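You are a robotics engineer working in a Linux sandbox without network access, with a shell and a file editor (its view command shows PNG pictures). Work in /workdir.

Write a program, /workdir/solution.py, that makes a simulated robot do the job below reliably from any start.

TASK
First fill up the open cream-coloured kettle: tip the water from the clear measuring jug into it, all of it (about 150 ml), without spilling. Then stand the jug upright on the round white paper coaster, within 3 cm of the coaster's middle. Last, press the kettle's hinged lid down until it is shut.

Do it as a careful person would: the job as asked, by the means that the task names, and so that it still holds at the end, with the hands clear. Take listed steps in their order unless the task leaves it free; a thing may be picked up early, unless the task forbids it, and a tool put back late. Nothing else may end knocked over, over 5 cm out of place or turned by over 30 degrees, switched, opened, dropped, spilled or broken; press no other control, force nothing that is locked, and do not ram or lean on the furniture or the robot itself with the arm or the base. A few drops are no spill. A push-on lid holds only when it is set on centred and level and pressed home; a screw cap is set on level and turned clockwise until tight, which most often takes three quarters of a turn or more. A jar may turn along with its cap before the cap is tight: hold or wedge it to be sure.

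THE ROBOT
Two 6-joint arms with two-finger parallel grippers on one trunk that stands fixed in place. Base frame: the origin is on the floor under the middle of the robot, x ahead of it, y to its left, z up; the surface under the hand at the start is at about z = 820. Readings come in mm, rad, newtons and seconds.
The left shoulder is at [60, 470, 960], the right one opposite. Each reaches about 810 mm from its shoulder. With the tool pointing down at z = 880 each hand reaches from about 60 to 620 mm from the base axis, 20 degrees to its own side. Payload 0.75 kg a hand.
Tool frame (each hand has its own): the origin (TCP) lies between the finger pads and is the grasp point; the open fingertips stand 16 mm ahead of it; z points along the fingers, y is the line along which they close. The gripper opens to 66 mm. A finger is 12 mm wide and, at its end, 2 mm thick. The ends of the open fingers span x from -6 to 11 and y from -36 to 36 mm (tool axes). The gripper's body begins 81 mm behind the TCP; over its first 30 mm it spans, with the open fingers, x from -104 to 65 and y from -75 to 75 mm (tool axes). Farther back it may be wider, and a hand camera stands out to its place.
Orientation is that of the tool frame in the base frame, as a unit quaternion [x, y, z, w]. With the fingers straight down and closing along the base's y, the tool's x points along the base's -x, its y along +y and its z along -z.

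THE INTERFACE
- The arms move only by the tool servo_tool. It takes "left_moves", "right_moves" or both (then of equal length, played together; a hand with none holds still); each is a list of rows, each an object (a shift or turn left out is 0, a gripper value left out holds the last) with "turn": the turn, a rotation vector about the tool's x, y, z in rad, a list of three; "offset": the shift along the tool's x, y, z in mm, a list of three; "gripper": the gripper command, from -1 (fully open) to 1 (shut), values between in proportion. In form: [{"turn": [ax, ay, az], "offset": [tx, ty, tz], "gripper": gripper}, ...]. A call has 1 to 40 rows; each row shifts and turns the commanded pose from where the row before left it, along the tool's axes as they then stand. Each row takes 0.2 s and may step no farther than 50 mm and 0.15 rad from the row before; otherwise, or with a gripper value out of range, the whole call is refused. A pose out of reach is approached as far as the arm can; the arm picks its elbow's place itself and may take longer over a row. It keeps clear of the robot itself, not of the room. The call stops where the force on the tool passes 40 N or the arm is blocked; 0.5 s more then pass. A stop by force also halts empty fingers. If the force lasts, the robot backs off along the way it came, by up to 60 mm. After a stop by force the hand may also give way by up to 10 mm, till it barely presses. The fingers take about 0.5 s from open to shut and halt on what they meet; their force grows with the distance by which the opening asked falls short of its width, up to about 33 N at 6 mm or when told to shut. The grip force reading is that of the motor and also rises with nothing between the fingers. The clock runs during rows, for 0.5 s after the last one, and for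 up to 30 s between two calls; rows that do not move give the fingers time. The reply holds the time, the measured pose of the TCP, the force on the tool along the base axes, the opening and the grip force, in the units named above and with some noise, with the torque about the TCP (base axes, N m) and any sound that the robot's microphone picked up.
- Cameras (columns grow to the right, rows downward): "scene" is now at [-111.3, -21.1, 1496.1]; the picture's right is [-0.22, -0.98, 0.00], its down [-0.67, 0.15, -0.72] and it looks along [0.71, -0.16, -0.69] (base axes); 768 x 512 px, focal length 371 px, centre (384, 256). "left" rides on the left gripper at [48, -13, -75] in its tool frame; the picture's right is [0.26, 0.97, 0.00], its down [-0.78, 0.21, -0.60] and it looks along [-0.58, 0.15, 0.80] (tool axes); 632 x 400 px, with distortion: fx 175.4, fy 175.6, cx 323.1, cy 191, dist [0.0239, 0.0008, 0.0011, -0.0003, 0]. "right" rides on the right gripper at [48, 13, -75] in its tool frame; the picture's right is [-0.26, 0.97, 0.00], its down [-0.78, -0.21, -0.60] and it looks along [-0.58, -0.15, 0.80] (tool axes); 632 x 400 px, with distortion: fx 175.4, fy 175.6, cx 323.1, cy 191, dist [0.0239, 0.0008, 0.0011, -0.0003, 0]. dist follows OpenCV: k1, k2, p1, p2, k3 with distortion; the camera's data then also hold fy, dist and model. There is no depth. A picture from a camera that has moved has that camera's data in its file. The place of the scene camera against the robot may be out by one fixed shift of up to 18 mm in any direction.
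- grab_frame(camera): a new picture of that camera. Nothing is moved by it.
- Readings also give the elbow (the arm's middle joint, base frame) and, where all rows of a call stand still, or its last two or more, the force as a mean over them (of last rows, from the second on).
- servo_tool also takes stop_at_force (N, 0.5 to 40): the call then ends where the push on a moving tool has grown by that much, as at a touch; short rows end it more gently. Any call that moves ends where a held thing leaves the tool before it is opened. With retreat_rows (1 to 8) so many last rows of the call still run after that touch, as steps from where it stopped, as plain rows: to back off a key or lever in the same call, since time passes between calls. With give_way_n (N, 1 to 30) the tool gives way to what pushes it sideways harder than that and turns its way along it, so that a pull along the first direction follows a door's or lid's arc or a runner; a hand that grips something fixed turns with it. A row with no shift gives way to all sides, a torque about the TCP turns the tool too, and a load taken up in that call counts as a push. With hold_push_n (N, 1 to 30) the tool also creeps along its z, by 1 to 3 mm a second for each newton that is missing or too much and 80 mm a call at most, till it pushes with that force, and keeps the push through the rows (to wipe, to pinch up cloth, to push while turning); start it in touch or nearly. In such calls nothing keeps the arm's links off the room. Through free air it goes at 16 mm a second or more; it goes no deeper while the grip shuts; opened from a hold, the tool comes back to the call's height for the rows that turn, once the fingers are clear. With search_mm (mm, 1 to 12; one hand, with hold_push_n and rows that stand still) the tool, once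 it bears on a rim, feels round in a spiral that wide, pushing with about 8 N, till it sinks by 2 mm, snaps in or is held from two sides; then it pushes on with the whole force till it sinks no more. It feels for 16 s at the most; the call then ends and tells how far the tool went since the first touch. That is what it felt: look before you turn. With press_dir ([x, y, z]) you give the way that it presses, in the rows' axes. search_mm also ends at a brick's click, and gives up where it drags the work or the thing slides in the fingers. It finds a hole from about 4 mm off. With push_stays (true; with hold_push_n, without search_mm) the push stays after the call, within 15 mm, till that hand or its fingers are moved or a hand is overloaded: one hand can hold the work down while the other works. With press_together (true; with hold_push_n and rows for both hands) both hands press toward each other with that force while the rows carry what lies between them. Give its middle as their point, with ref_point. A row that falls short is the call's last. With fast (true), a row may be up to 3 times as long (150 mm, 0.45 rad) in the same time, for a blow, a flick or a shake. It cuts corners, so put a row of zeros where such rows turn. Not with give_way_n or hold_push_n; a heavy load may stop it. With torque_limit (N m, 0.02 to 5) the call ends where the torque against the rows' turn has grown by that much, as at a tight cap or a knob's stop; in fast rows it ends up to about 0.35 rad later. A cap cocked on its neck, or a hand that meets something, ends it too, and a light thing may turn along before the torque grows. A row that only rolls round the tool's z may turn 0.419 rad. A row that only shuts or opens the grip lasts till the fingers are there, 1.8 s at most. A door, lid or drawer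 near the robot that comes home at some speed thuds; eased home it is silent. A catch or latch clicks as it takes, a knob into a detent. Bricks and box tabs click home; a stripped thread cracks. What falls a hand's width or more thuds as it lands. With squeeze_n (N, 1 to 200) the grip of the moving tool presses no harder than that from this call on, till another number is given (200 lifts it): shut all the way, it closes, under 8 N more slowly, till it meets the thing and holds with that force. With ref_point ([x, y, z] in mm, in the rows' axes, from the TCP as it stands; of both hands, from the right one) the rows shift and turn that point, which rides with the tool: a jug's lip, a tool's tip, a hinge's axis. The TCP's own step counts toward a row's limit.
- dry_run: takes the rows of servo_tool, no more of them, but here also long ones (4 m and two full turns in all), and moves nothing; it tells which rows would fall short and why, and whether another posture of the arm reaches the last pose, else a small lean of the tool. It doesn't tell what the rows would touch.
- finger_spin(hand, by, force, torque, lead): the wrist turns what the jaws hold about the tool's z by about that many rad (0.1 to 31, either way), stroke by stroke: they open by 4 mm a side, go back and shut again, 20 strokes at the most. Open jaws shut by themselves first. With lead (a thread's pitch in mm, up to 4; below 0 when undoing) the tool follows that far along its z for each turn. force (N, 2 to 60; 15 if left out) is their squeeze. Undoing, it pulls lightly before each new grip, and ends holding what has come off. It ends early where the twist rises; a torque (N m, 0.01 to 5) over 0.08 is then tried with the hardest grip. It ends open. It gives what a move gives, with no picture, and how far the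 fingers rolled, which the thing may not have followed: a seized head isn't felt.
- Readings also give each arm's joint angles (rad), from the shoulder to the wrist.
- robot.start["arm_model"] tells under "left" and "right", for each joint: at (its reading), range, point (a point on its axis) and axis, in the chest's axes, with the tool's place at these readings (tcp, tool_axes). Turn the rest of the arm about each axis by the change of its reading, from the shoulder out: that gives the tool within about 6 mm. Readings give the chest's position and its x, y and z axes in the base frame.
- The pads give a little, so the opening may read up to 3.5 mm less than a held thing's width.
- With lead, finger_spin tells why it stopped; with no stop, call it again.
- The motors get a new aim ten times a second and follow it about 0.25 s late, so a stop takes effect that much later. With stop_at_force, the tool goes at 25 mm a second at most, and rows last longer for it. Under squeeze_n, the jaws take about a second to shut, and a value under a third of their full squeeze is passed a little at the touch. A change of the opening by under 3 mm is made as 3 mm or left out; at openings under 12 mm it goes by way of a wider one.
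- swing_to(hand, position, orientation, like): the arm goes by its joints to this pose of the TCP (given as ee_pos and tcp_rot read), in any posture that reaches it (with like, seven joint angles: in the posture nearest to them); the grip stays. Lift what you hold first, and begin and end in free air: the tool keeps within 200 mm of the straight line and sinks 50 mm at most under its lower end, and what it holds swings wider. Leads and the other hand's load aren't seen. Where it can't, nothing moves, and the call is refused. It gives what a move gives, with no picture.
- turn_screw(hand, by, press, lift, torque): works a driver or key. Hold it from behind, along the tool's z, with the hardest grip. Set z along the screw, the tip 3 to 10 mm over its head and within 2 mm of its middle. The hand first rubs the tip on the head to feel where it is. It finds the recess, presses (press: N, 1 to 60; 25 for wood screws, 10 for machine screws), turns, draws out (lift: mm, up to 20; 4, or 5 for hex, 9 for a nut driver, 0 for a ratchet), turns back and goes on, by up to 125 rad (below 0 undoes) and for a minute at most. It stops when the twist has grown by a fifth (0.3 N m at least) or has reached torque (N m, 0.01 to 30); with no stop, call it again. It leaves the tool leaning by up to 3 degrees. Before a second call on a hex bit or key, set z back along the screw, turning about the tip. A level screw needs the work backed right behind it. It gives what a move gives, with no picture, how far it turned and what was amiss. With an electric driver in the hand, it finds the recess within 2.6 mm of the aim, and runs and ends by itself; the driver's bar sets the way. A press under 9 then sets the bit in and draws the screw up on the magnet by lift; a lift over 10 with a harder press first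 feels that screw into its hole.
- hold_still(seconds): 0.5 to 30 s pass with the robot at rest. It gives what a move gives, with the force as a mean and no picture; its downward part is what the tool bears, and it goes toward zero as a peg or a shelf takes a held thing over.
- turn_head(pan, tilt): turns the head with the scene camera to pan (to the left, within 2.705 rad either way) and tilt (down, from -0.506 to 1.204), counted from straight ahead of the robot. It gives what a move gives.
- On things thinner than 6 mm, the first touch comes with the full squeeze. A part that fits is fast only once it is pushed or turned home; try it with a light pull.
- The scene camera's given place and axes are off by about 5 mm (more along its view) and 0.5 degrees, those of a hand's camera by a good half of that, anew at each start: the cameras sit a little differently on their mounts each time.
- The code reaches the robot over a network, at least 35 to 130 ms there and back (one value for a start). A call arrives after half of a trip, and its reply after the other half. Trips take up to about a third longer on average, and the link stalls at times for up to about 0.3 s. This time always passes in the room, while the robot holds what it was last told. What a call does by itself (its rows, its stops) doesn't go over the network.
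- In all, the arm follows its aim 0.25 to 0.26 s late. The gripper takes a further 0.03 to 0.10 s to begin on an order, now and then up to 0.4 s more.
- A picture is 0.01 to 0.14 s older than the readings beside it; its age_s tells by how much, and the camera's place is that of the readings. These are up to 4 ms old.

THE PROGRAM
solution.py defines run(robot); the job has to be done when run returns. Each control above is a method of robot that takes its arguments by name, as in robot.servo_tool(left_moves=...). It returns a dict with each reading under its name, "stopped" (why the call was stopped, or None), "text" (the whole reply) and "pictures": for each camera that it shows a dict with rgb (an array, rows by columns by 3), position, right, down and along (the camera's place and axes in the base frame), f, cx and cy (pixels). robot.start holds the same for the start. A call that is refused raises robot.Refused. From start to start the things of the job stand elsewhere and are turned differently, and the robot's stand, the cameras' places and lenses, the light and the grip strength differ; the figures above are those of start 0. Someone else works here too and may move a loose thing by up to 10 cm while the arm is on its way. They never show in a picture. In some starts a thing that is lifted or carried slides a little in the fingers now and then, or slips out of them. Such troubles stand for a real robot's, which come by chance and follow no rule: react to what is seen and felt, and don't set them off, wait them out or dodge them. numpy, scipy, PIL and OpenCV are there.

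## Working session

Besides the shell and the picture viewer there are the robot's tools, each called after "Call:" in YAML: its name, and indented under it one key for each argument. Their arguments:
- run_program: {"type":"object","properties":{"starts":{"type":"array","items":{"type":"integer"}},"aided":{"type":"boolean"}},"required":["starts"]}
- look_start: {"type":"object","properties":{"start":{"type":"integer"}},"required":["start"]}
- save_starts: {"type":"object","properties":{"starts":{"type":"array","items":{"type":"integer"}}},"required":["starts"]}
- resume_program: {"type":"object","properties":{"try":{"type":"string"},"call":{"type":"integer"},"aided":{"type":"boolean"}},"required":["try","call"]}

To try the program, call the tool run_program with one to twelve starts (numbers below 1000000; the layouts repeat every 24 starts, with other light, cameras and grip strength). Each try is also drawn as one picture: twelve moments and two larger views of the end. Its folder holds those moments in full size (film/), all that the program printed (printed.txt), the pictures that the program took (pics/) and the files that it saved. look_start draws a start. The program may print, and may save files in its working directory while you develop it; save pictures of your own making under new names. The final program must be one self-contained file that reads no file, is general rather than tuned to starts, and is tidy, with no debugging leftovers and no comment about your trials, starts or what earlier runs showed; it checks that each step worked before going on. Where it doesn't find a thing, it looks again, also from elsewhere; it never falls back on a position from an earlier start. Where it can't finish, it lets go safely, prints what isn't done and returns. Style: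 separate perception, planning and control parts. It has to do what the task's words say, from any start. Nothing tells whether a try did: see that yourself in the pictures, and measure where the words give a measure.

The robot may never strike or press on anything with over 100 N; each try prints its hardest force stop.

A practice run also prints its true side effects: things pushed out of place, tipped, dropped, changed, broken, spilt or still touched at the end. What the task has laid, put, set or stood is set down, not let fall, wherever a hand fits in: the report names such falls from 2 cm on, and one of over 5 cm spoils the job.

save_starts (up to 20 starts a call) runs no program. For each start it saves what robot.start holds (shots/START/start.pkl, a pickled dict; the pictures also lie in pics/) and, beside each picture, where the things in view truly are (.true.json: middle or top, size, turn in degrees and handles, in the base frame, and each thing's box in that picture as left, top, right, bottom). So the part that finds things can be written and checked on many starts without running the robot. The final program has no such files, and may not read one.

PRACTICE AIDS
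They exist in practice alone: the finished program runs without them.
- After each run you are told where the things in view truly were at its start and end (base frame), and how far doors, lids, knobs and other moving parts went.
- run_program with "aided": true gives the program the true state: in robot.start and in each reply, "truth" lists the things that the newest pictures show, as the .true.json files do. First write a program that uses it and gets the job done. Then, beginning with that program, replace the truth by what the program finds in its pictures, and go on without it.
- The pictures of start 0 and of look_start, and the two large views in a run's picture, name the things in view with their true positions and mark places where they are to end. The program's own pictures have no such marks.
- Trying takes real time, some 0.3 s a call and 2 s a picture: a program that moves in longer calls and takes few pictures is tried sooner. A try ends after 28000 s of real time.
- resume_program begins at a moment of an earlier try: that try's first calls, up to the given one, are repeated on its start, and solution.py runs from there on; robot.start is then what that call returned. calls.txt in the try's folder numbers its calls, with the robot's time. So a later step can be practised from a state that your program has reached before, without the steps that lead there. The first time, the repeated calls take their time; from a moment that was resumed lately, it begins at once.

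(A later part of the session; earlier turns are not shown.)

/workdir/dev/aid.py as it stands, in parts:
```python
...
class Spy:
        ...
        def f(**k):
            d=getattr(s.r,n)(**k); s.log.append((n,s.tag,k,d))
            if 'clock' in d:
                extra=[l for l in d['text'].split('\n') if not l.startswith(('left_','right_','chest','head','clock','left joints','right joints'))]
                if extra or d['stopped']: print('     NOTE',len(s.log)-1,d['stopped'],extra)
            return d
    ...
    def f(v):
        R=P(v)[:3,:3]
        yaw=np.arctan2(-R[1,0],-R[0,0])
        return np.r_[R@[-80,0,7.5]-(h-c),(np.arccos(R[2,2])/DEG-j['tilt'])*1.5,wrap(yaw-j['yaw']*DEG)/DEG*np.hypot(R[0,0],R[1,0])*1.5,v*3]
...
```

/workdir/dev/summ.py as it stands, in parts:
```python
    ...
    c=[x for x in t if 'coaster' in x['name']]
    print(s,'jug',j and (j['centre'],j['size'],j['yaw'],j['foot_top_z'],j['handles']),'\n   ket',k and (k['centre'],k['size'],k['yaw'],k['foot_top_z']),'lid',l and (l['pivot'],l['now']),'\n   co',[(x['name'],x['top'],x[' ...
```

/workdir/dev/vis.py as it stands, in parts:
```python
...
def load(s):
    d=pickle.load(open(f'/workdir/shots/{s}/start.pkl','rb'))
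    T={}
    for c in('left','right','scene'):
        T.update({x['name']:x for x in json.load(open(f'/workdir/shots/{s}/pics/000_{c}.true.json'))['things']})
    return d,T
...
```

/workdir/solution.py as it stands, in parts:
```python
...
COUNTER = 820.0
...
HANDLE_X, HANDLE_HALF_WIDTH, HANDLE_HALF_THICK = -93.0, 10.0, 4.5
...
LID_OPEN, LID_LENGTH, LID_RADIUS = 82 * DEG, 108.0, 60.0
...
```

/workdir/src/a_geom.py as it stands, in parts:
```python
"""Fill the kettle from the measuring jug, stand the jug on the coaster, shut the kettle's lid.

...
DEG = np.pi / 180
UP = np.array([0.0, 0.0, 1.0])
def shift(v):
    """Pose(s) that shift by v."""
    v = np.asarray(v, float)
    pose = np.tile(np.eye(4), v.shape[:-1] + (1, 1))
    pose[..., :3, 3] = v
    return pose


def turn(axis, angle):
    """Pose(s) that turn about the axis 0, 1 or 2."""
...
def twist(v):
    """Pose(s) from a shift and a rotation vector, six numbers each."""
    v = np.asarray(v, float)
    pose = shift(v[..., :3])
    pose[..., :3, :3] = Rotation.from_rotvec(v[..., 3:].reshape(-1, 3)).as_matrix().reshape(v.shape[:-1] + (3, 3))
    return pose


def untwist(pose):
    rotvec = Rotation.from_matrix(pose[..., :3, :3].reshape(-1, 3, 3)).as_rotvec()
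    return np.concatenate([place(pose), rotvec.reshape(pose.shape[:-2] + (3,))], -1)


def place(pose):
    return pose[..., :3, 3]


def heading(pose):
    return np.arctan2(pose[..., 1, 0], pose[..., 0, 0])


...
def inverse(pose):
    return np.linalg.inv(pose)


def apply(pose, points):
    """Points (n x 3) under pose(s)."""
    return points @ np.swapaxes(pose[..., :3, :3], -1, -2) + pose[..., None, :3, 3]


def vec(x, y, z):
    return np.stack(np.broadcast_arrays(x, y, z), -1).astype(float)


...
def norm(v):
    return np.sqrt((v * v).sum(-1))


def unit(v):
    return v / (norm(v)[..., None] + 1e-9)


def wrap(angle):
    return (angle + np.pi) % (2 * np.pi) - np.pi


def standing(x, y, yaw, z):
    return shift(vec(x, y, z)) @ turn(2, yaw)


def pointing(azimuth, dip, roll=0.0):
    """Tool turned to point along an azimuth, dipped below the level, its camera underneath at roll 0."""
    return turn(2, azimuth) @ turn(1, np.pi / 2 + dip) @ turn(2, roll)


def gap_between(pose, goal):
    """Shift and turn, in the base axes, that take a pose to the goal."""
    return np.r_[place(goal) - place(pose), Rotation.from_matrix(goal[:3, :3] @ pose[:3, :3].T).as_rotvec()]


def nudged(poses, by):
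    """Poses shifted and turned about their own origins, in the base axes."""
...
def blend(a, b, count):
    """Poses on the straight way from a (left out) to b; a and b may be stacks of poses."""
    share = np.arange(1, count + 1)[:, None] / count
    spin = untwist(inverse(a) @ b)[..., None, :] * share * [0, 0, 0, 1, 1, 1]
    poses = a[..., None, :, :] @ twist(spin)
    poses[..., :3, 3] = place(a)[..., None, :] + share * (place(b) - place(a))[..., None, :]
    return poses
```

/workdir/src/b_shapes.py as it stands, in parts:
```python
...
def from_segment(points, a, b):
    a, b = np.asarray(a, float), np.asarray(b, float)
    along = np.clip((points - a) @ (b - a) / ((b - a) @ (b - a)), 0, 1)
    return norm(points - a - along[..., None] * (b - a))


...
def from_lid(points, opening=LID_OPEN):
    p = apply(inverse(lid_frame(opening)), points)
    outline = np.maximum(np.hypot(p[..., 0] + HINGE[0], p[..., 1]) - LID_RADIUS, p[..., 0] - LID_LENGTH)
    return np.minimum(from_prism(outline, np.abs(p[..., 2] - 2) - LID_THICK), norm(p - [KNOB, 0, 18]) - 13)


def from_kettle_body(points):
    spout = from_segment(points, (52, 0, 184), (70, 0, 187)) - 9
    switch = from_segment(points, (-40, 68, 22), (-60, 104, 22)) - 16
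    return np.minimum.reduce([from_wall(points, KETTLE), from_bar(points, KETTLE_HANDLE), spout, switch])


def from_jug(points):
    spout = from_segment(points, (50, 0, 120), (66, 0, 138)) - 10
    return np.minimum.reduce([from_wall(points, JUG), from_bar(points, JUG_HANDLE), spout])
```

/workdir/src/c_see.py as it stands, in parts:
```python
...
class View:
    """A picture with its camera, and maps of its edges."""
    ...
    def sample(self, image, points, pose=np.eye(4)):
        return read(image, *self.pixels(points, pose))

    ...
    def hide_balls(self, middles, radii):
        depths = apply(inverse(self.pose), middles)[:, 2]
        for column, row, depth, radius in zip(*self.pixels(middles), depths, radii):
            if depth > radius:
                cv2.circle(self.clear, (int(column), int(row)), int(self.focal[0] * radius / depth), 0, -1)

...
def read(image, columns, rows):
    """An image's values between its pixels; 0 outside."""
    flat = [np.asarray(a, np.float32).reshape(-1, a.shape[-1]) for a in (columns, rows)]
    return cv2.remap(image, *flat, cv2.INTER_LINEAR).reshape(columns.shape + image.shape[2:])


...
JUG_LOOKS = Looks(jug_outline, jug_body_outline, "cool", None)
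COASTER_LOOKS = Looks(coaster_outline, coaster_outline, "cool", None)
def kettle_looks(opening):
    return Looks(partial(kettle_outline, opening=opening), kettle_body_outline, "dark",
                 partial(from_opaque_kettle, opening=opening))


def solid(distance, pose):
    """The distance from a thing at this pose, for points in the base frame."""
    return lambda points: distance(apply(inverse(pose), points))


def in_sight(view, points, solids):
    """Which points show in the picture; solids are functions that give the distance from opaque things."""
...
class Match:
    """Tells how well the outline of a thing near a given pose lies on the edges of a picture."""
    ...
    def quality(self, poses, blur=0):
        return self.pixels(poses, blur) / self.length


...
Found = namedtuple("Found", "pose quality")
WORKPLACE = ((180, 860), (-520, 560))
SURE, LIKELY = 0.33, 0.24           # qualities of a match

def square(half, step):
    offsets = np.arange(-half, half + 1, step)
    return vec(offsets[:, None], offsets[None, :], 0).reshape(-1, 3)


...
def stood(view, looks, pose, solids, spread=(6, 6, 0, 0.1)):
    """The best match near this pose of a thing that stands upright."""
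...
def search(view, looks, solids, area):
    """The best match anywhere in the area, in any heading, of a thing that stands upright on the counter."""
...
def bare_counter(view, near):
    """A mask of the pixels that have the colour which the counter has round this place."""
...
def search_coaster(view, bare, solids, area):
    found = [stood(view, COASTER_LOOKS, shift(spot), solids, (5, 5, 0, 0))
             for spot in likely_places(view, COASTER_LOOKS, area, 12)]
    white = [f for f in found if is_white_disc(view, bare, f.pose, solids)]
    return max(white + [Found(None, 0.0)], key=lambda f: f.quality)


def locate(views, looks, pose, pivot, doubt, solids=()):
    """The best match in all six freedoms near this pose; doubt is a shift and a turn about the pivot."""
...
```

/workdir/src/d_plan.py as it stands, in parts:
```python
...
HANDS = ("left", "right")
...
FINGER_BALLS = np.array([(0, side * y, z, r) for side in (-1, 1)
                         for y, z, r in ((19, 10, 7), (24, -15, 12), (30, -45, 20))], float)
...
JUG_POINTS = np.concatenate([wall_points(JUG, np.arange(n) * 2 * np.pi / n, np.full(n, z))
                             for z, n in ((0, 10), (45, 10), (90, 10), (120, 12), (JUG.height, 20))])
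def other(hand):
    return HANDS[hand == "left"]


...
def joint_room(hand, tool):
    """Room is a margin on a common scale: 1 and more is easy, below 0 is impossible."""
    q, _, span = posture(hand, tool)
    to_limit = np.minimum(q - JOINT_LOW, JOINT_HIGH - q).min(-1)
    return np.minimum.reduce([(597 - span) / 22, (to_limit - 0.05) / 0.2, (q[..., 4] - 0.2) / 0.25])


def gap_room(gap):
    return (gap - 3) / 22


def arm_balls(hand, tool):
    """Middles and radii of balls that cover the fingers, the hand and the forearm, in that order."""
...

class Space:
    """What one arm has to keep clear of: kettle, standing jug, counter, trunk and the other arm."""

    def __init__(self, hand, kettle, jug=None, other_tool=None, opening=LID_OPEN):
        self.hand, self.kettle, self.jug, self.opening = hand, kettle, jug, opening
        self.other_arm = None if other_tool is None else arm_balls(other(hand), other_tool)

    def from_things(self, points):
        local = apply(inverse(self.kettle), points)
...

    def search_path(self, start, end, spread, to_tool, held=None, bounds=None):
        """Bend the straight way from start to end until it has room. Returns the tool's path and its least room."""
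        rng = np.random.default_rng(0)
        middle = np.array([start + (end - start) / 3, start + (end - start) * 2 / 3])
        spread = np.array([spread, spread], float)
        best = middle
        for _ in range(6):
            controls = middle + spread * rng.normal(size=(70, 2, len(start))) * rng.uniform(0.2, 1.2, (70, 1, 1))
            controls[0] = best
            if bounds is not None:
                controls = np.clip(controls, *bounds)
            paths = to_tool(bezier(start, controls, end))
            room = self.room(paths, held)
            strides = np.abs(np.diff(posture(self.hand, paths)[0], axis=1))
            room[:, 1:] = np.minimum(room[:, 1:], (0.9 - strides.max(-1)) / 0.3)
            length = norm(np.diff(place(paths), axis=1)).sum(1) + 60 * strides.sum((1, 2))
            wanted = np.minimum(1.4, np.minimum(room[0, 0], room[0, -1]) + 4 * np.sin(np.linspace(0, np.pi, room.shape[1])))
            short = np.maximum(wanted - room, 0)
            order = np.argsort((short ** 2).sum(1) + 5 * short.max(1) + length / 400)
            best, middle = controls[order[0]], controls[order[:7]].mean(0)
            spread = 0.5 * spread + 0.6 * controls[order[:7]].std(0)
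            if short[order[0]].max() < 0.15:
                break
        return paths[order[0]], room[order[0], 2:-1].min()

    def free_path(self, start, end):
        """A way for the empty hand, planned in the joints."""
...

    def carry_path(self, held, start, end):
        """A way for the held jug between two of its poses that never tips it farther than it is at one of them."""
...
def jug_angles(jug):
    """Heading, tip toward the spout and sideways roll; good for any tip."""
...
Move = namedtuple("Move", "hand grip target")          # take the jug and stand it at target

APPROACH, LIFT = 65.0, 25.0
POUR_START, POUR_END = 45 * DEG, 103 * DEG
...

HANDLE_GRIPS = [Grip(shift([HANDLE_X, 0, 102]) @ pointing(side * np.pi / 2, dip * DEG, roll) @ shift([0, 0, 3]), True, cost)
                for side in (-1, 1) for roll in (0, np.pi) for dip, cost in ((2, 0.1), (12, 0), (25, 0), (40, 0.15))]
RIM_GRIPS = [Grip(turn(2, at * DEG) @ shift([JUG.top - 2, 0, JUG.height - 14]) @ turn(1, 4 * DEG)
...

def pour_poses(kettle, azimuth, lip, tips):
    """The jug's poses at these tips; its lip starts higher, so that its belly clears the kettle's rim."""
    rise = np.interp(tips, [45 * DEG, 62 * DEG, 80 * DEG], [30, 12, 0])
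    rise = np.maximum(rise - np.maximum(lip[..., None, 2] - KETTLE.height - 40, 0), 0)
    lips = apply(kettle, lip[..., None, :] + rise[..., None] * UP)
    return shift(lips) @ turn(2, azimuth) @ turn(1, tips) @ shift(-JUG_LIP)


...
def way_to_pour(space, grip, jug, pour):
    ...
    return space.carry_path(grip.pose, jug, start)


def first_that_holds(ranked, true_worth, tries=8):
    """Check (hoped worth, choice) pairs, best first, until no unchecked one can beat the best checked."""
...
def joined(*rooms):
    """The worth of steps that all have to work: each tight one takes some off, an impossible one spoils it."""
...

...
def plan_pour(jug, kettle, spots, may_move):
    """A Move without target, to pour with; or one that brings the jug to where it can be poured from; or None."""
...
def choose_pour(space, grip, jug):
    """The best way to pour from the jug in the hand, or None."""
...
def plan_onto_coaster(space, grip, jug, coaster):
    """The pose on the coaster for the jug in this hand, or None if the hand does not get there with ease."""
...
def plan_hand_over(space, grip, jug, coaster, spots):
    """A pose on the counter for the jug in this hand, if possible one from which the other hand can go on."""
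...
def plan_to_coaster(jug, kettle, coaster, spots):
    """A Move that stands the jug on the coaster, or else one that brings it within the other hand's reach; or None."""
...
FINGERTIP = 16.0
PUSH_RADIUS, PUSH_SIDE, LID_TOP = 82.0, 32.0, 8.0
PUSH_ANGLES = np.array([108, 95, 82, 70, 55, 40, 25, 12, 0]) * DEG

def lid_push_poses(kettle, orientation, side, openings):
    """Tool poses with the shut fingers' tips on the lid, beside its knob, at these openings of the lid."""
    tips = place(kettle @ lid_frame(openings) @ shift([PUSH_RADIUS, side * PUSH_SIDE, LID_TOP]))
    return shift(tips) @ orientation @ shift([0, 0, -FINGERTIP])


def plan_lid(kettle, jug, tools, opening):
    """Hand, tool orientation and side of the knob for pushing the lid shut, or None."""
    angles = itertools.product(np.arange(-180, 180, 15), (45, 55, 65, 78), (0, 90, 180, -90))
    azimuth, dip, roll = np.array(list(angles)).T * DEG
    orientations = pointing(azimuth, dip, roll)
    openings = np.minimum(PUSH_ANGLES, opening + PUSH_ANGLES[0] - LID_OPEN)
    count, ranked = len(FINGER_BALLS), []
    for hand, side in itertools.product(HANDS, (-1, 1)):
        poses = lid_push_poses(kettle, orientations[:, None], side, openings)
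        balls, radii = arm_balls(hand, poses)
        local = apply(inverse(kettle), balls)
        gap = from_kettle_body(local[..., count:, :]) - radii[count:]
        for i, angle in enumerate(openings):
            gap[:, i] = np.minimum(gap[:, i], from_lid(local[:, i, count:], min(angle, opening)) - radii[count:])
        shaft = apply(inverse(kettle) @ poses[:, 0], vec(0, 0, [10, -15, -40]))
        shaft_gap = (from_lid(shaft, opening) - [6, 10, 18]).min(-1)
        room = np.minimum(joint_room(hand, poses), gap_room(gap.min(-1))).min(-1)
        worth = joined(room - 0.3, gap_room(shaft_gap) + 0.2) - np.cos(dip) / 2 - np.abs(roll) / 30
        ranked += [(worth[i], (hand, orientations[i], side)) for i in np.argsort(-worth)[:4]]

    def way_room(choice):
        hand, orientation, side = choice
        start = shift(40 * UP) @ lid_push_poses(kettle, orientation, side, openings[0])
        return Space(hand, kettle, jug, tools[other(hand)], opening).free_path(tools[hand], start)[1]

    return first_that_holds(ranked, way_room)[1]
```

```bash
cd /workdir && python3 - <<'E'
s=open('src/c_see.py').read()
s=s.replace('SURE, LIKELY = 0.33, 0.24 ','SURE, LIKELY = 0.35, 0.24 ')
s+='''

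def around(pose):
    """The area within which someone may have moved a thing, or all of the workplace."""
    return WORKPLACE if pose is None else [(middle - 140, middle + 140) for middle in place(pose)[:2]]


def out_of_sight(view, looks, pose, solids):
    """Whether a thing may still stand at this pose, too much covered to be made out."""
    match = Match(view, looks, pose, solids)
    return match.share < 0.3 or match.quality(shift(square(4, 2)) @ pose, 0.7).max() > LIKELY


def track(view, looks, last, solids):
    """The pose of an upright thing that last stood at this one, if at any; None if it is lost."""
    found = Found(None, 0.0) if last is None else stood(view, looks, last, solids, (6, 6, 0, 0.04))
    if found.quality < SURE + 0.07:
        found = max(found, search(view, looks, solids, around(last)), key=lambda f: f.quality)
    if found.quality > SURE:
        return found.pose
    return last if last is not None and out_of_sight(view, looks, last, solids) else None


def track_coaster(view, bare, last, solids):
    found = search_coaster(view, bare, solids, around(last))
    if found.quality > SURE:
        return found.pose
    return last if last is not None and out_of_sight(view, COASTER_LOOKS, last, solids) else None


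def free_spots(view, bare, jug, coaster):
    """Places near the standing jug, its own first, that have bare counter all round."""
    spots = place(jug) + square(200, 40)
    spots = spots[np.argsort(norm(spots - place(jug)))]
    foot = square(72, 12)
    points = spots[:, None] + foot[norm(foot) <= 72]
    behind_jug = ~in_sight(view, points.reshape(-1, 3), [lambda p: solid(from_jug, jug)(p) - 12]).reshape(points.shape[:2])
    behind_jug &= norm(points - place(jug)) < 130
    free = (view.sample(bare, points.reshape(-1, 3)).reshape(points.shape[:2]) | behind_jug).mean(1) > 0.98
    if coaster is not None:
        free &= norm(spots - place(coaster)) > 120
    free[0] = True
    return spots[free][:30]


def moved(before, after):
    if before is None or after is None:
        return before is not after
    return norm(place(after) - place(before)) > 12 or abs(wrap(heading(after) - heading(before))) > 0.15


class World:
    """Where the things stand, as the scene camera shows them; a pose is None while it is not known."""

    def __init__(self):
        self.kettle = self.jug = self.coaster = self.spots = None
        self.opening = LID_OPEN
        self.camera_offset = np.zeros(3)

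    def kettle_solid(self):
        return [] if self.kettle is None else [solid(kettle_looks(self.opening).opaque, self.kettle)]

    def update(self, view, held_jug=None):
        """Follow the things in a view of the scene camera. Returns whether one of them has moved."""
        before = self.kettle, self.jug, self.coaster
        in_the_air = [] if held_jug is None else [solid(from_jug, held_jug)]
        self.kettle = track(view, kettle_looks(self.opening), self.kettle, in_the_air)
        if held_jug is None:
            self.jug = track(view, JUG_LOOKS, self.jug, self.kettle_solid())
        if self.kettle is not None:
            bare = bare_counter(view, place(self.kettle) + [0, 120, 0])
            on_counter = [] if self.jug is None else [solid(from_jug, self.jug)]
            self.coaster = track_coaster(view, bare, self.coaster, self.kettle_solid() + in_the_air + on_counter)
        return any(moved(*pair) for pair in zip(before, (self.kettle, self.jug, self.coaster)))

    def chart_counter(self, view):
        self.spots = free_spots(view, bare_counter(view, place(self.jug) - [0, 120, 0]), self.jug, self.coaster)

    def correct_camera(self, by):
        self.camera_offset = self.camera_offset + by
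        self.spots = self.spots + by
        self.kettle, self.jug, self.coaster = (pose if pose is None else shift(by) @ pose
                                               for pose in (self.kettle, self.jug, self.coaster))
'''
open('src/c_see.py','w').write(s)

s=open('src/d_plan.py').read()
i=s.index('class Space:'); j=s.index('    def search_path')
s=s[:i]+'''def from_balls(points, middles, radii):
    gap = np.inf
    for middle, radius in zip(middles, radii):
        gap = np.minimum(gap, norm(points - middle) - radius)
    return gap


class Space:
    """What one arm has to keep clear of: kettle, counter, trunk, and any poses of the jug and of the other arm."""

    def __init__(self, hand, kettle, jugs=(), other_tools=(), opening=LID_OPEN):
        self.hand, self.kettle, self.jugs, self.opening = hand, kettle, jugs, opening
        self.other_arms = [arm_balls(other(hand), tool) for tool in other_tools]

    def from_things(self, points):
        local = apply(inverse(self.kettle), points)
        gaps = [from_kettle_body(local), from_lid(local, self.opening)]
        gaps += [from_jug(apply(inverse(jug), points)) for jug in self.jugs]
        gaps += [from_balls(points, middles[1::3], radii[1::3] + 45) for middles, radii in self.other_arms]
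        return np.minimum.reduce(gaps)

    def room(self, tool, held=None, gripping=None):
        """Room at tool poses; held is the tool's pose in the jug it carries, gripping the jug it is taking."""
        balls, radii = arm_balls(self.hand, tool)
        trunk = np.hypot(balls[..., 0] + 120, balls[..., 1]) - 90
        gap = np.minimum.reduce([self.from_things(balls), balls[..., 2] - COUNTER - 8, trunk]) - radii
        if gripping is not None:
            n = len(FINGER_BALLS)
            to_jug = from_jug(apply(inverse(gripping), balls[..., n:, :])) - radii[n:] + 18
            gap[..., n:] = np.minimum(gap[..., n:], to_jug)
        gap = gap.min(-1)
        if held is not None:
            points = apply(tool @ inverse(held), JUG_POINTS)
            gap = np.minimum(gap, np.minimum(self.from_things(points), points[..., 2] - COUNTER).min(-1))
        return np.minimum(joint_room(self.hand, tool), gap_room(gap))

'''+s[j:]
s=s.replace('APPROACH, LIFT = 65.0, 25.0','APPROACH, LIFT = 65.0, 40.0')
s=s.replace('''shift([HANDLE_X, 0, 102]) @ pointing(side * np.pi / 2, dip * DEG, roll) @ shift([0, 0, 3]), True, cost)''','''shift([HANDLE_X, 0, 101 - dip / 6]) @ pointing(side * np.pi / 2, dip * DEG, roll)
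                     @ shift([0, 0, 8]), True, cost)''')
s=s.replace("((2, 0.1), (12, 0), (25, 0), (40, 0.15))","((2, 0.1), (12, 0), (25, 0.05), (40, 0.25))")
s=s.replace('''def pour_poses(''','''def plan_stand_off(space, jug, grip):
    """A tool pose short of the grip, from which the hand's camera shows the whole jug."""
    back, up = np.array(list(itertools.product((125, 105, 85, APPROACH), (0, 30, 60)))).T
    tools = shift(up[:, None] * UP) @ jug @ grip.pose @ shift(vec(0, 0, -back))
    return tools[(np.minimum(space.room(tools), 1.2) + back / 150 - up / 300).argmax()]


def pour_poses(''')
s=s.replace('Space(hand, kettle, jug, tools[other(hand)], opening)','Space(hand, kettle, [jug], [tools[other(hand)]])')
s=s.replace('def plan_lid(kettle, jug, tools, opening):','def plan_lid(kettle, jug, tools):')
s=s.replace('''    openings = np.minimum(PUSH_ANGLES, opening + PUSH_ANGLES[0] - LID_OPEN)
''','')
s=s.replace('side, openings)\n        balls','side, PUSH_ANGLES)\n        balls').replace('enumerate(openings)','enumerate(PUSH_ANGLES)').replace('min(angle, opening)','min(angle, LID_OPEN)').replace('from_lid(shaft, opening)','from_lid(shaft)')
s=s.replace('shift(40 * UP) @ lid_push_poses(kettle, orientation, side, openings[0])','shift(LID_HOVER * UP) @ lid_push_poses(kettle, orientation, side, PUSH_ANGLES[0])')
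s=s.replace('PUSH_RADIUS, PUSH_SIDE, LID_TOP = 82.0, 32.0, 8.0','PUSH_RADIUS, PUSH_SIDE, LID_TOP, LID_HOVER = 82.0, 32.0, 8.0, 45.0')
s+='''

HAND_CAMERA = np.array([48.0, 0.0, -75.0])
PAST_FINGERS = 8 * DEG      # the middle of the band that a hand's camera sees past its fingers


def plan_vantage(space, tool, points, scene_eye):
    """A pose for the free hand whose camera shows the points from another side than the scene camera, or None."""
    middle = (points.min(0) + points.max(0)) / 2
    azimuth, dip, distance = np.array(list(itertools.product(np.arange(24) * 15 * DEG, (0.2, 0.5, 0.8), (290, 370)))).T
    sights = pointing(azimuth, dip)[:, :3, 2]
    eyes = middle - distance[:, None] * sights
    rolls = np.arange(-3, 5) * 45 * DEG
    tools = (shift(eyes)[:, None] @ pointing(azimuth[:, None], dip[:, None], rolls)
             @ turn(1, PAST_FINGERS) @ shift(-HAND_CAMERA))

    x, y, z = np.moveaxis(apply(inverse(tools), points) - HAND_CAMERA, -1, 0)
    in_field = (np.abs(np.arctan2(-x, z) - PAST_FINGERS) < 17 * DEG) & (np.abs(y) < z)
    rays = points[:, None] + np.arange(30, 230, 18.0)[:, None] * unit(eyes[:, None] - points)[:, :, None]
    gap = from_lid(apply(inverse(space.kettle), rays))
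    for middles, radii in space.other_arms:
        gap = np.minimum(gap, from_balls(rays, middles, radii))
    shown = (in_field & (gap.min(-1) > 8)[:, None]).mean(-1)
    across = norm(np.cross(sights, unit(middle - scene_eye)))[:, None]
    in_the_way = from_segment(arm_balls(space.hand, tools)[0], scene_eye, middle).min(-1)

    worth = (joined(space.room(tools) - 0.5) + 2 * (shown - 1) + (across - 1) - np.maximum(1 - in_the_way / 160, 0)
             - (distance[:, None] - 290) / 800 - np.abs(rolls) / 20).ravel()
    ranked = [(worth[i], tools.reshape(-1, 4, 4)[i]) for i in np.argsort(-worth)[:8]]
    return first_that_holds(ranked, lambda goal: space.free_path(tool, goal)[1])[1]
'''
open('src/d_plan.py','w').write(s)
E
cat > src/e_ctrl.py <<'E'


# ======================================================================================
# Control
# ======================================================================================

class Trouble(Exception):
    """A step did not work."""


def resample(path, speed, spin):
    """Poses 0.2 s apart along a path, starting and ending gently."""
    steps = untwist(inverse(path[:-1]) @ path[1:])
    effort = np.r_[0, np.cumsum(np.maximum(norm(steps[:, :3]) / speed, norm(steps[:, 3:]) / spin) + 1e-6)]
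    count = int(np.ceil(effort[-1] / 0.2)) + 2
    pace = np.minimum(np.minimum(np.arange(1, count + 1), np.arange(count, 0, -1)), 3)
    at = np.interp(np.cumsum(pace) / pace.sum() * effort[-1], effort, np.arange(len(path)))
    index = np.minimum(at.astype(int), len(path) - 2)
    return path[index] @ twist(steps[index] * (at - index)[:, None])


class Rig:
    """The robot's arms, head and cameras.

    A soft arm trails its aim (the lag), and its tool lies somewhat off its reading (the error, which pictures tell)."""

    def __init__(self, robot):
        self.robot, self.state = robot, robot.start
        self.aim = {hand: self.reading(hand) for hand in HANDS}
        self.home = dict(self.aim)
        self.error = {hand: np.zeros(6) for hand in HANDS}
        self.clicks = 0

    def reading(self, hand):
        pose = shift(self.state[hand + "_ee_pos"])
        pose[:3, :3] = Rotation.from_quat(self.state[hand + "_tcp_rot"]).as_matrix()
        return pose

    def tool(self, hand):
        return nudged(self.reading(hand), self.error[hand])

    def believe(self, hand, tool):
        self.error[hand] = gap_between(self.reading(hand), tool)

    def lag(self, hand):
        return gap_between(self.reading(hand), self.aim[hand])

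    def width(self, hand):
        return self.state[hand + "_grip_width"]

    def force(self, hand):
        return np.array(self.state[hand + "_contact_force"])

    def picture(self, camera):
        return self.robot.grab_frame(camera=camera)["pictures"][camera]

    def wait(self, seconds):
        self.state = self.robot.hold_still(seconds=seconds)

    def turn_head(self, pan, tilt):
        self.state = self.robot.turn_head(pan=pan, tilt=tilt)

    def play(self, hand, aims, opening=None, **options):
        """Send aims, one a row; raises Trouble where the arm is stopped."""
        for first in range(0, len(aims), 40):
            part = aims[first:first + 40]
            steps = untwist(inverse(np.concatenate([self.aim[hand][None], part[:-1]])) @ part)
            rows = [{"offset": step[:3].tolist(), "turn": step[3:].tolist()} for step in steps]
            if opening is not None:
                rows[0]["gripper"] = float(np.clip(1 - opening / 33, -1, 1))
            try:
                self.state = self.robot.servo_tool(**{hand + "_moves": rows}, **options)
            except self.robot.Refused as why:
                raise Trouble(f"a move of the {hand} arm was refused: {why}")
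            self.clicks += "click" in self.state["text"]
            fell_short = "out of reach" in self.state["text"]
            self.aim[hand] = self.reading(hand) if fell_short or self.state["stopped"] else part[-1]
            if self.state["stopped"]:
                raise Trouble(f"the {hand} arm was stopped: {self.state['stopped']}")
            if fell_short:
                return

    def follow(self, hand, path, speed, spin, keep_lag=1.0, opening=None):
        """Lead the tool from where it is along the path; keep_lag is the share of its present lag to allow for."""
        path = np.concatenate([self.tool(hand)[None], np.reshape(path, (-1, 4, 4))])
        readings = nudged(resample(path, speed, spin), -self.error[hand])
        share = np.linspace(1, keep_lag, len(readings) + 1)[1:, None]
        self.play(hand, nudged(readings, share * self.lag(hand)), opening)

    def miss(self, hand, goal):
        """How far the tool is from the goal; a turn counts by what it does 100 mm away."""
        return norm(gap_between(self.tool(hand), goal) * [1, 1, 1, 100, 100, 100])

    def reach(self, hand, goal, within, tries=3):
        """Move straight to a goal near by, correcting the aim until the tool is there."""
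        for _ in range(tries):
            if self.miss(hand, goal) > within:
                self.follow(hand, goal, 60, 0.3)

    def set_fingers(self, hand, opening):
        self.play(hand, np.array([self.aim[hand]] * 4), opening)
E
cat > src/f_job.py <<'E'


# ======================================================================================
# The job
# ======================================================================================

WIDE_OPEN = 66.0
# Doubts about a pose, in mm and rad: after a long move, and after a short one.
FAR_DOUBT, NEAR_DOUBT = (13.0, 0.06), (4.0, 0.02)
POUR_STAGES = np.array([45, 57, 68, 78, 90, 103]) * DEG
ON_COASTER = 20.0


def grip_opening(grip):
    return 30.0 if grip.on_handle else 46.0


class Job:
    def __init__(self, robot):
        self.rig, self.world = Rig(robot), World()
        self.holder = self.grip = None          # the hand that holds the jug, and how
        self.among_jug = None                   # the hand whose fingers are round the jug's handle or rim
        self.calibrated = False

    # ---- looking

    def held_jug(self):
        return None if self.holder is None else self.rig.tool(self.holder) @ inverse(self.grip.pose)

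    def scene_view(self):
        view = View(self.rig.picture("scene"))
        view.pose[:3, 3] += self.world.camera_offset
        for hand in HANDS:
            middles, radii = arm_balls(hand, self.rig.tool(hand))
            view.hide_balls(middles, radii + 10)
        return view

    def hand_view(self, hand):
        view = hand_view(self.rig.picture(hand), self.rig.reading(hand), self.rig.width(hand))
        view.pose = self.rig.tool(hand) @ inverse(self.rig.reading(hand)) @ view.pose
        return view

    def all_in_view(self):
        return self.world.kettle is not None and (self.holder is not None or self.world.jug is not None)

    def glance(self):
        """Look with the scene camera. Returns the view, and whether something has been moved."""
        view = self.scene_view()
        changed = self.world.update(view, self.held_jug())
        if not self.all_in_view():
            raise Trouble("the jug or the kettle is out of sight")
        return view, changed

    def survey(self):
        """Find the things, turning the head where they do not show."""
        pan, tilt = self.rig.robot.start["head pan, tilt"]
        for aside in (None, 0.35, -0.35, 0.0):
            if aside is not None:
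                self.rig.turn_head(pan + aside, tilt)
            view = self.scene_view()
            self.world.update(view, self.held_jug())
            if self.all_in_view():
                if self.holder is None:
                    self.world.chart_counter(view)
                return
        raise Trouble("the upright jug or the kettle was not found")

    def take_bearings(self, hand, looks, pose, doubt, solids=(), view=None):
        """Correct the hand's pose by how its camera shows a thing whose pose is known. Returns the corrected view."""
        view, tool = view or self.hand_view(hand), self.rig.tool(hand)
        seen = locate([view], looks, pose, place(tool), doubt, solids)
        if seen.quality < LIKELY:
            raise Trouble(f"the {hand} hand's camera does not show what it should")
        correction = pose @ inverse(seen.pose)
        self.rig.believe(hand, correction @ tool)
        view.pose = correction @ view.pose
        return view

    def check_grip(self):
        """Make sure that the jug is in the hand, and see how it lies there."""
        hand = self.holder
        tool = self.rig.tool(hand)
        if self.grip.on_handle and self.rig.width(hand) < 2:
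            raise Trouble("the jug is not in the hand")
        seen = locate([self.hand_view(hand)], JUG_LOOKS, self.held_jug(), place(tool), (5.0, 0.05), self.world.kettle_solid())
        if seen.quality > LIKELY:
            self.grip = self.grip._replace(pose=inverse(seen.pose) @ tool)

    def watch_held_jug(self, views, doubt):
        """Correct the holding hand's pose by how other cameras show the jug. Returns whether they do."""
        jug = self.held_jug()
        seen = locate(views, JUG_LOOKS, jug, place(jug @ shift(JUG.height / 2 * UP)), doubt, self.world.kettle_solid())
        if seen.quality > LIKELY:
            self.rig.believe(self.holder, seen.pose @ self.grip.pose)
        return seen.quality > LIKELY

    # ---- moving

    def space(self, hand):
        jug = self.world.jug if self.holder is None else self.held_jug()
        jugs = [] if jug is None or hand == self.holder else [jug]
        return Space(hand, self.world.kettle, jugs, [self.rig.tool(other(hand))], self.world.opening)

    def travel(self, hand, goal, opening, least_room=0.0):
        """Bring the empty hand to a goal."""
        if self.rig.miss(hand, goal) < 25:
            return
        path, room = self.space(hand).free_path(self.rig.tool(hand), goal)
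        if room < least_room:
            raise Trouble(f"there is no free way for the {hand} hand")
        self.rig.follow(hand, path, 200, 0.65, 0.0, opening)
        self.rig.error[hand] = np.zeros(6)

    def go_home(self, hand):
        self.travel(hand, self.rig.home[hand], WIDE_OPEN, -np.inf)

    def carry(self, path):
        self.rig.follow(self.holder, path, 130, 0.45, 0.6)
        self.check_grip()

    def reach_for_jug(self, plan):
        """Bring a hand before the jug, planning anew whenever a look changes what is known. Returns the Move."""
        for _ in range(5):
            move = plan()
            if move is None:
                raise Trouble("no way to handle the jug was found")
            hand, world = move.hand, self.world
            self.go_home(other(hand))
            self.travel(hand, plan_stand_off(self.space(hand), world.jug, move.grip), grip_opening(move.grip))
            if self.glance()[1]:
                continue
            self.take_bearings(hand, JUG_LOOKS, world.jug, FAR_DOUBT, world.kettle_solid())
            if self.calibrated:
                return move
            # The scene camera's place is less certain than the hand's, so most of their difference is put down to it.
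            by = -0.75 * self.rig.error[hand][:3] * [1, 1, 0]
            world.correct_camera(by)
            self.rig.error[hand][:3] += by
            self.calibrated = True
            if norm(by) < 8:
                return move
        raise Trouble("the things do not stay where they are")

    def take(self, hand, grip):
        """From before the jug: steer the fingers in by the hand's camera, grip, and lift."""
        rig, world = self.rig, self.world
        goal = world.jug @ grip.pose
        self.among_jug = hand
        for back in (75, 52, 48, 45, 42):
            rig.follow(hand, goal @ shift([0, 0, -back]), 60, 0.3, opening=grip_opening(grip))
            self.take_bearings(hand, JUG_LOOKS, world.jug, NEAR_DOUBT, world.kettle_solid())
            aside = np.abs(place(inverse(goal) @ rig.tool(hand))[:2])
            if back < 60 and aside[0] < 4.5 and aside[1] < 3:
                break
        if aside.max() > 8:
            raise Trouble("the fingers do not line up with the jug")
        for _ in range(3):
            rig.follow(hand, goal, 45, 0.3)
            self.take_bearings(hand, JUG_LOOKS, world.jug, NEAR_DOUBT, world.kettle_solid())
            if np.all(np.abs(place(inverse(goal) @ rig.tool(hand))) < [7, 5, 4]):
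                break
        rig.set_fingers(hand, 0)
        self.holder, self.grip = hand, grip._replace(pose=inverse(world.jug) @ rig.tool(hand))
        self.check_grip()
        lifted = shift(LIFT * UP) @ rig.tool(hand)
        world.jug = None
        rig.reach(hand, lifted, 10)
        self.check_grip()

    def touch_down(self):
        """Lower the jug until the counter bears it."""
        hand, rig = self.holder, self.rig
        rig.follow(hand, shift(-(place(self.held_jug())[2] - COUNTER - 6) * UP) @ rig.tool(hand), 35, 0.3)
        for _ in range(9):
            before = place(rig.tool(hand))[2]
            rig.play(hand, blend(rig.aim[hand], shift(-6 * UP) @ rig.aim[hand], 2))
            if before - place(rig.tool(hand))[2] < 2.5 and place(self.held_jug())[2] < COUNTER + 12:
                return
        raise Trouble("the jug does not come to rest")

    def let_go(self):
        hand, self.world.jug = self.holder, standing(*place(self.held_jug())[:2], heading(self.held_jug()), COUNTER)
        self.rig.set_fingers(hand, grip_opening(self.grip))
        self.holder = None
        self.withdraw()

    def withdraw(self):
        """Draw the fingers back from the jug, and clear the view."""
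        hand, self.among_jug = self.among_jug, None
        if hand is not None:
            self.rig.follow(hand, self.rig.tool(hand) @ shift([0, 0, -APPROACH]), 60, 0.3)
        for hand in HANDS:
            self.go_home(hand)

    def put(self, target):
        """Stand the held jug at the target. Returns without doing so if something is moved meanwhile."""
        hand, rig = self.holder, self.rig
        above = shift((LIFT + 15) * UP) @ target
        if rig.miss(hand, above @ self.grip.pose) > 25:
            path, room = self.space(hand).carry_path(self.grip.pose, self.held_jug(), above)
            if room < -0.1:
                raise Trouble("there is no free way for the jug")
            self.carry(path)
        view, changed = self.glance()
        if changed:
            return
        self.watch_held_jug([view], (9.0, 0.03))
        rig.reach(hand, shift(28 * UP) @ target @ self.grip.pose, 6, 2)
        self.touch_down()
        self.let_go()

    # ---- the steps; each returns whether it is done, and is repeated until it is

    def fill_kettle(self):
        world = self.world
        self.survey()
        if self.holder is None:
            move = self.reach_for_jug(lambda: plan_pour(world.jug, world.kettle, world.spots, True))
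            self.take(move.hand, move.grip)
            if move.target is not None:
                self.put(move.target)
                return False
            self.glance()
        pour = choose_pour(self.space(self.holder), self.grip, self.held_jug())
        if pour is None:
            self.put_aside()
            return False
        return self.pour(pour)

    def watch_pour(self, observer, doubt):
        """See from two sides where the jug is against the kettle."""
        rig, world = self.rig, self.world
        view, _ = self.glance()
        views = [view]
        if observer is not None:
            view = self.hand_view(observer)
            middles, radii = arm_balls(self.holder, rig.tool(self.holder))
            nearer = norm(middles - place(view.pose)) < norm(place(self.held_jug()) - place(view.pose)) + 30
            view.hide_balls(middles[nearer], radii[nearer] + 5)
            views.append(self.take_bearings(observer, kettle_looks(world.opening), world.kettle, doubt, view=view))
        if not self.watch_held_jug(views, doubt):
            raise Trouble("the jug does not show over the kettle")

    def pour(self, pour):
        hand, rig, world = self.holder, self.rig, self.world
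        kettle = world.kettle

        def jug_at(tips):
            return pour_poses(world.kettle, pour.azimuth, pour.lip, tips)

        path, _ = way_to_pour(self.space(hand), self.grip, self.held_jug(), pour)
        last_stretch = norm(place(path) - place(path[-1])) < 60
        self.carry(path[:max(last_stretch.argmax(), 1)])
        view, _ = self.glance()
        if moved(kettle, world.kettle):
            return False

        observer = other(hand)
        jugs = [self.held_jug(), *jug_at(np.array([POUR_START, POUR_END]))]
        points = np.concatenate([apply(kettle, vec(0, 0, np.linspace(0, KETTLE.height, 12))),
                                 apply(jug_at(np.array([55 * DEG]))[0], JUG_POINTS[::3])])
        space = Space(observer, kettle, jugs, [jug @ self.grip.pose for jug in jugs])
        vantage = plan_vantage(space, rig.tool(observer), points, place(view.pose))
        if vantage is not None:
            self.travel(observer, vantage, WIDE_OPEN)
        self.watch_pour(observer if vantage is not None else None, FAR_DOUBT)
        if moved(kettle, world.kettle):
            self.go_home(observer)
            return False

        rig.follow(hand, np.concatenate([path[last_stretch][:-1], jug_at(POUR_STAGES[:1]) @ self.grip.pose]), 70, 0.3)
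        for tip, next_tip in zip(POUR_STAGES, POUR_STAGES[1:]):
            self.watch_pour(observer if vantage is not None else None, (6.0, 0.03))
            rig.follow(hand, jug_at(np.linspace(tip, next_tip, 4)[1:]) @ self.grip.pose, 40, 0.1)
        rig.wait(2)
        self.watch_pour(observer if vantage is not None else None, (6.0, 0.03))
        tip = jug_angles(self.held_jug())[1]
        rig.follow(hand, jug_at(np.linspace(POUR_END, POUR_START, 10)[1:]) @ self.grip.pose, 80, 0.4, 0.8)
        self.go_home(observer)
        return tip > 97 * DEG

    def put_aside(self):
        world = self.world
        coaster = None if world.coaster is None else place(world.coaster)
        target = plan_hand_over(self.space(self.holder), self.grip, self.held_jug(), coaster, world.spots)
        if target is None:
            raise Trouble("there is no place to stand the jug")
        self.put(target)

    def stand_jug_on_coaster(self):
        world = self.world
        self.survey()
        if self.holder is not None:
            target = None
            if world.coaster is not None:
                target = plan_onto_coaster(self.space(self.holder), self.grip, self.held_jug(), place(world.coaster))
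            self.put_aside() if target is None else self.put(target)
            return False
        if world.coaster is None:
            raise Trouble("the coaster was not found")
        if norm(place(world.jug) - place(world.coaster)) < ON_COASTER:
            return True
        move = self.reach_for_jug(lambda: plan_to_coaster(world.jug, world.kettle, place(world.coaster), world.spots))
        self.take(move.hand, move.grip)
        self.put(move.target)
        return False

    def shut_lid(self):
        rig, world = self.rig, self.world
        choice = plan_lid(world.kettle, world.jug, {hand: rig.tool(hand) for hand in HANDS})
        if choice is None:
            raise Trouble("no hand reaches the lid")
        hand, orientation, side = choice
        self.go_home(other(hand))
        kettle = world.kettle
        self.travel(hand, shift(LID_HOVER * UP) @ lid_push_poses(kettle, orientation, side, PUSH_ANGLES[0]), WIDE_OPEN)
        self.glance()
        if moved(kettle, world.kettle):
            return False
        self.take_bearings(hand, kettle_looks(world.opening), world.kettle, FAR_DOUBT)
        poses = lid_push_poses(world.kettle, orientation, side, PUSH_ANGLES)
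        rig.set_fingers(hand, 0)
        rig.reach(hand, poses[0], 6)
        clicks = rig.clicks
        rig.follow(hand, poses[1:-1], 45, 0.3)
        world.opening = 0.0
        rig.follow(hand, poses[-1], 35, 0.3, 0.0)
        for _ in range(9):
            if rig.clicks > clicks:
                break
            rig.play(hand, blend(rig.aim[hand], shift(-5 * UP) @ rig.aim[hand], 2))
        rig.follow(hand, shift(80 * UP) @ poses[-1], 60, 0.3, 0.0)
        self.go_home(hand)
        return rig.clicks > clicks

    def recover(self):
        """After trouble, get the hands clear, but for one that still holds the jug."""
        if self.holder is not None and self.grip.on_handle and self.rig.width(self.holder) < 2:
            self.holder = self.world.jug = None
        if self.holder is None:
            if self.among_jug is not None:
                self.rig.set_fingers(self.among_jug, 30)
            self.withdraw()
        else:
            self.go_home(other(self.holder))


def run(robot):
    job = Job(robot)
    steps = [("fill the kettle", job.fill_kettle), ("stand the jug on the coaster", job.stand_jug_on_coaster),
             ("shut the lid", job.shut_lid)]
    for index, (name, step) in enumerate(steps):
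        for _ in range(8):
            try:
                if step():
                    print("Done:", name)
                    break
            except Trouble as why:
                print(f"Trouble ({name}): {why}")
                job.recover()
        else:
            print("Not done:", "; ".join(name for name, _ in steps[index:]))
            return
E
cd dev; python3 -c "
from ld import *
d,T=vis.load(0);print([k for k in d]);print(d['text'])"
```

```text
['stopped', 'text', 'clock', 'left_ee_pos', 'left_tcp_rot', 'left_contact_force', 'left_torque', 'left_grip_width', 'left_finger_force', 'left_joint angles', 'left_elbow', 'right_ee_pos', 'right_tcp_rot', 'right_contact_force', 'right_torque', 'right_grip_width', 'right_finger_force', 'right_joint angles', 'right_elbow', 'chest position', 'chest axes', 'head pan, tilt', 'pictures', 'arm_model']
clock: 0.0
left_ee_pos: [300.0, 469.9, 1157.9]
left_tcp_rot: [0.0, 1.0, 0.001, -0.004]
left_contact_force: [-0.1, 0.4, -0.5]
left_torque: [-0.01, -0.02, -0.02]
left_grip_width: 66.1
left_finger_force: 0.2
left_joint angles: [0.002, -0.337, 0.0, 1.587, -0.002, 1.901, 0.0]
left_elbow: [16.9, 469.9, 1263.1]
right_ee_pos: [300.3, -469.8, 1158.6]
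right_tcp_rot: [0.001, 1.0, 0.0, -0.003]
right_contact_force: [-0.8, 0.0, 0.1]
right_torque: [-0.01, -0.04, 0.03]
right_grip_width: 66.1
right_finger_force: 0.0
right_joint angles: [0.002, -0.337, 0.0, 1.583, 0.0, 1.901, 0.002]
right_elbow: [16.8, -470.0, 1263.0]
chest position: [0.0, 0.0, 960.0]
chest axes: [[1.0, 0.0, 0.0], [0.0, 1.0, 0.0], [0.0, 0.0, 1.0]]
head pan, tilt: [-0.218, 0.763]
```

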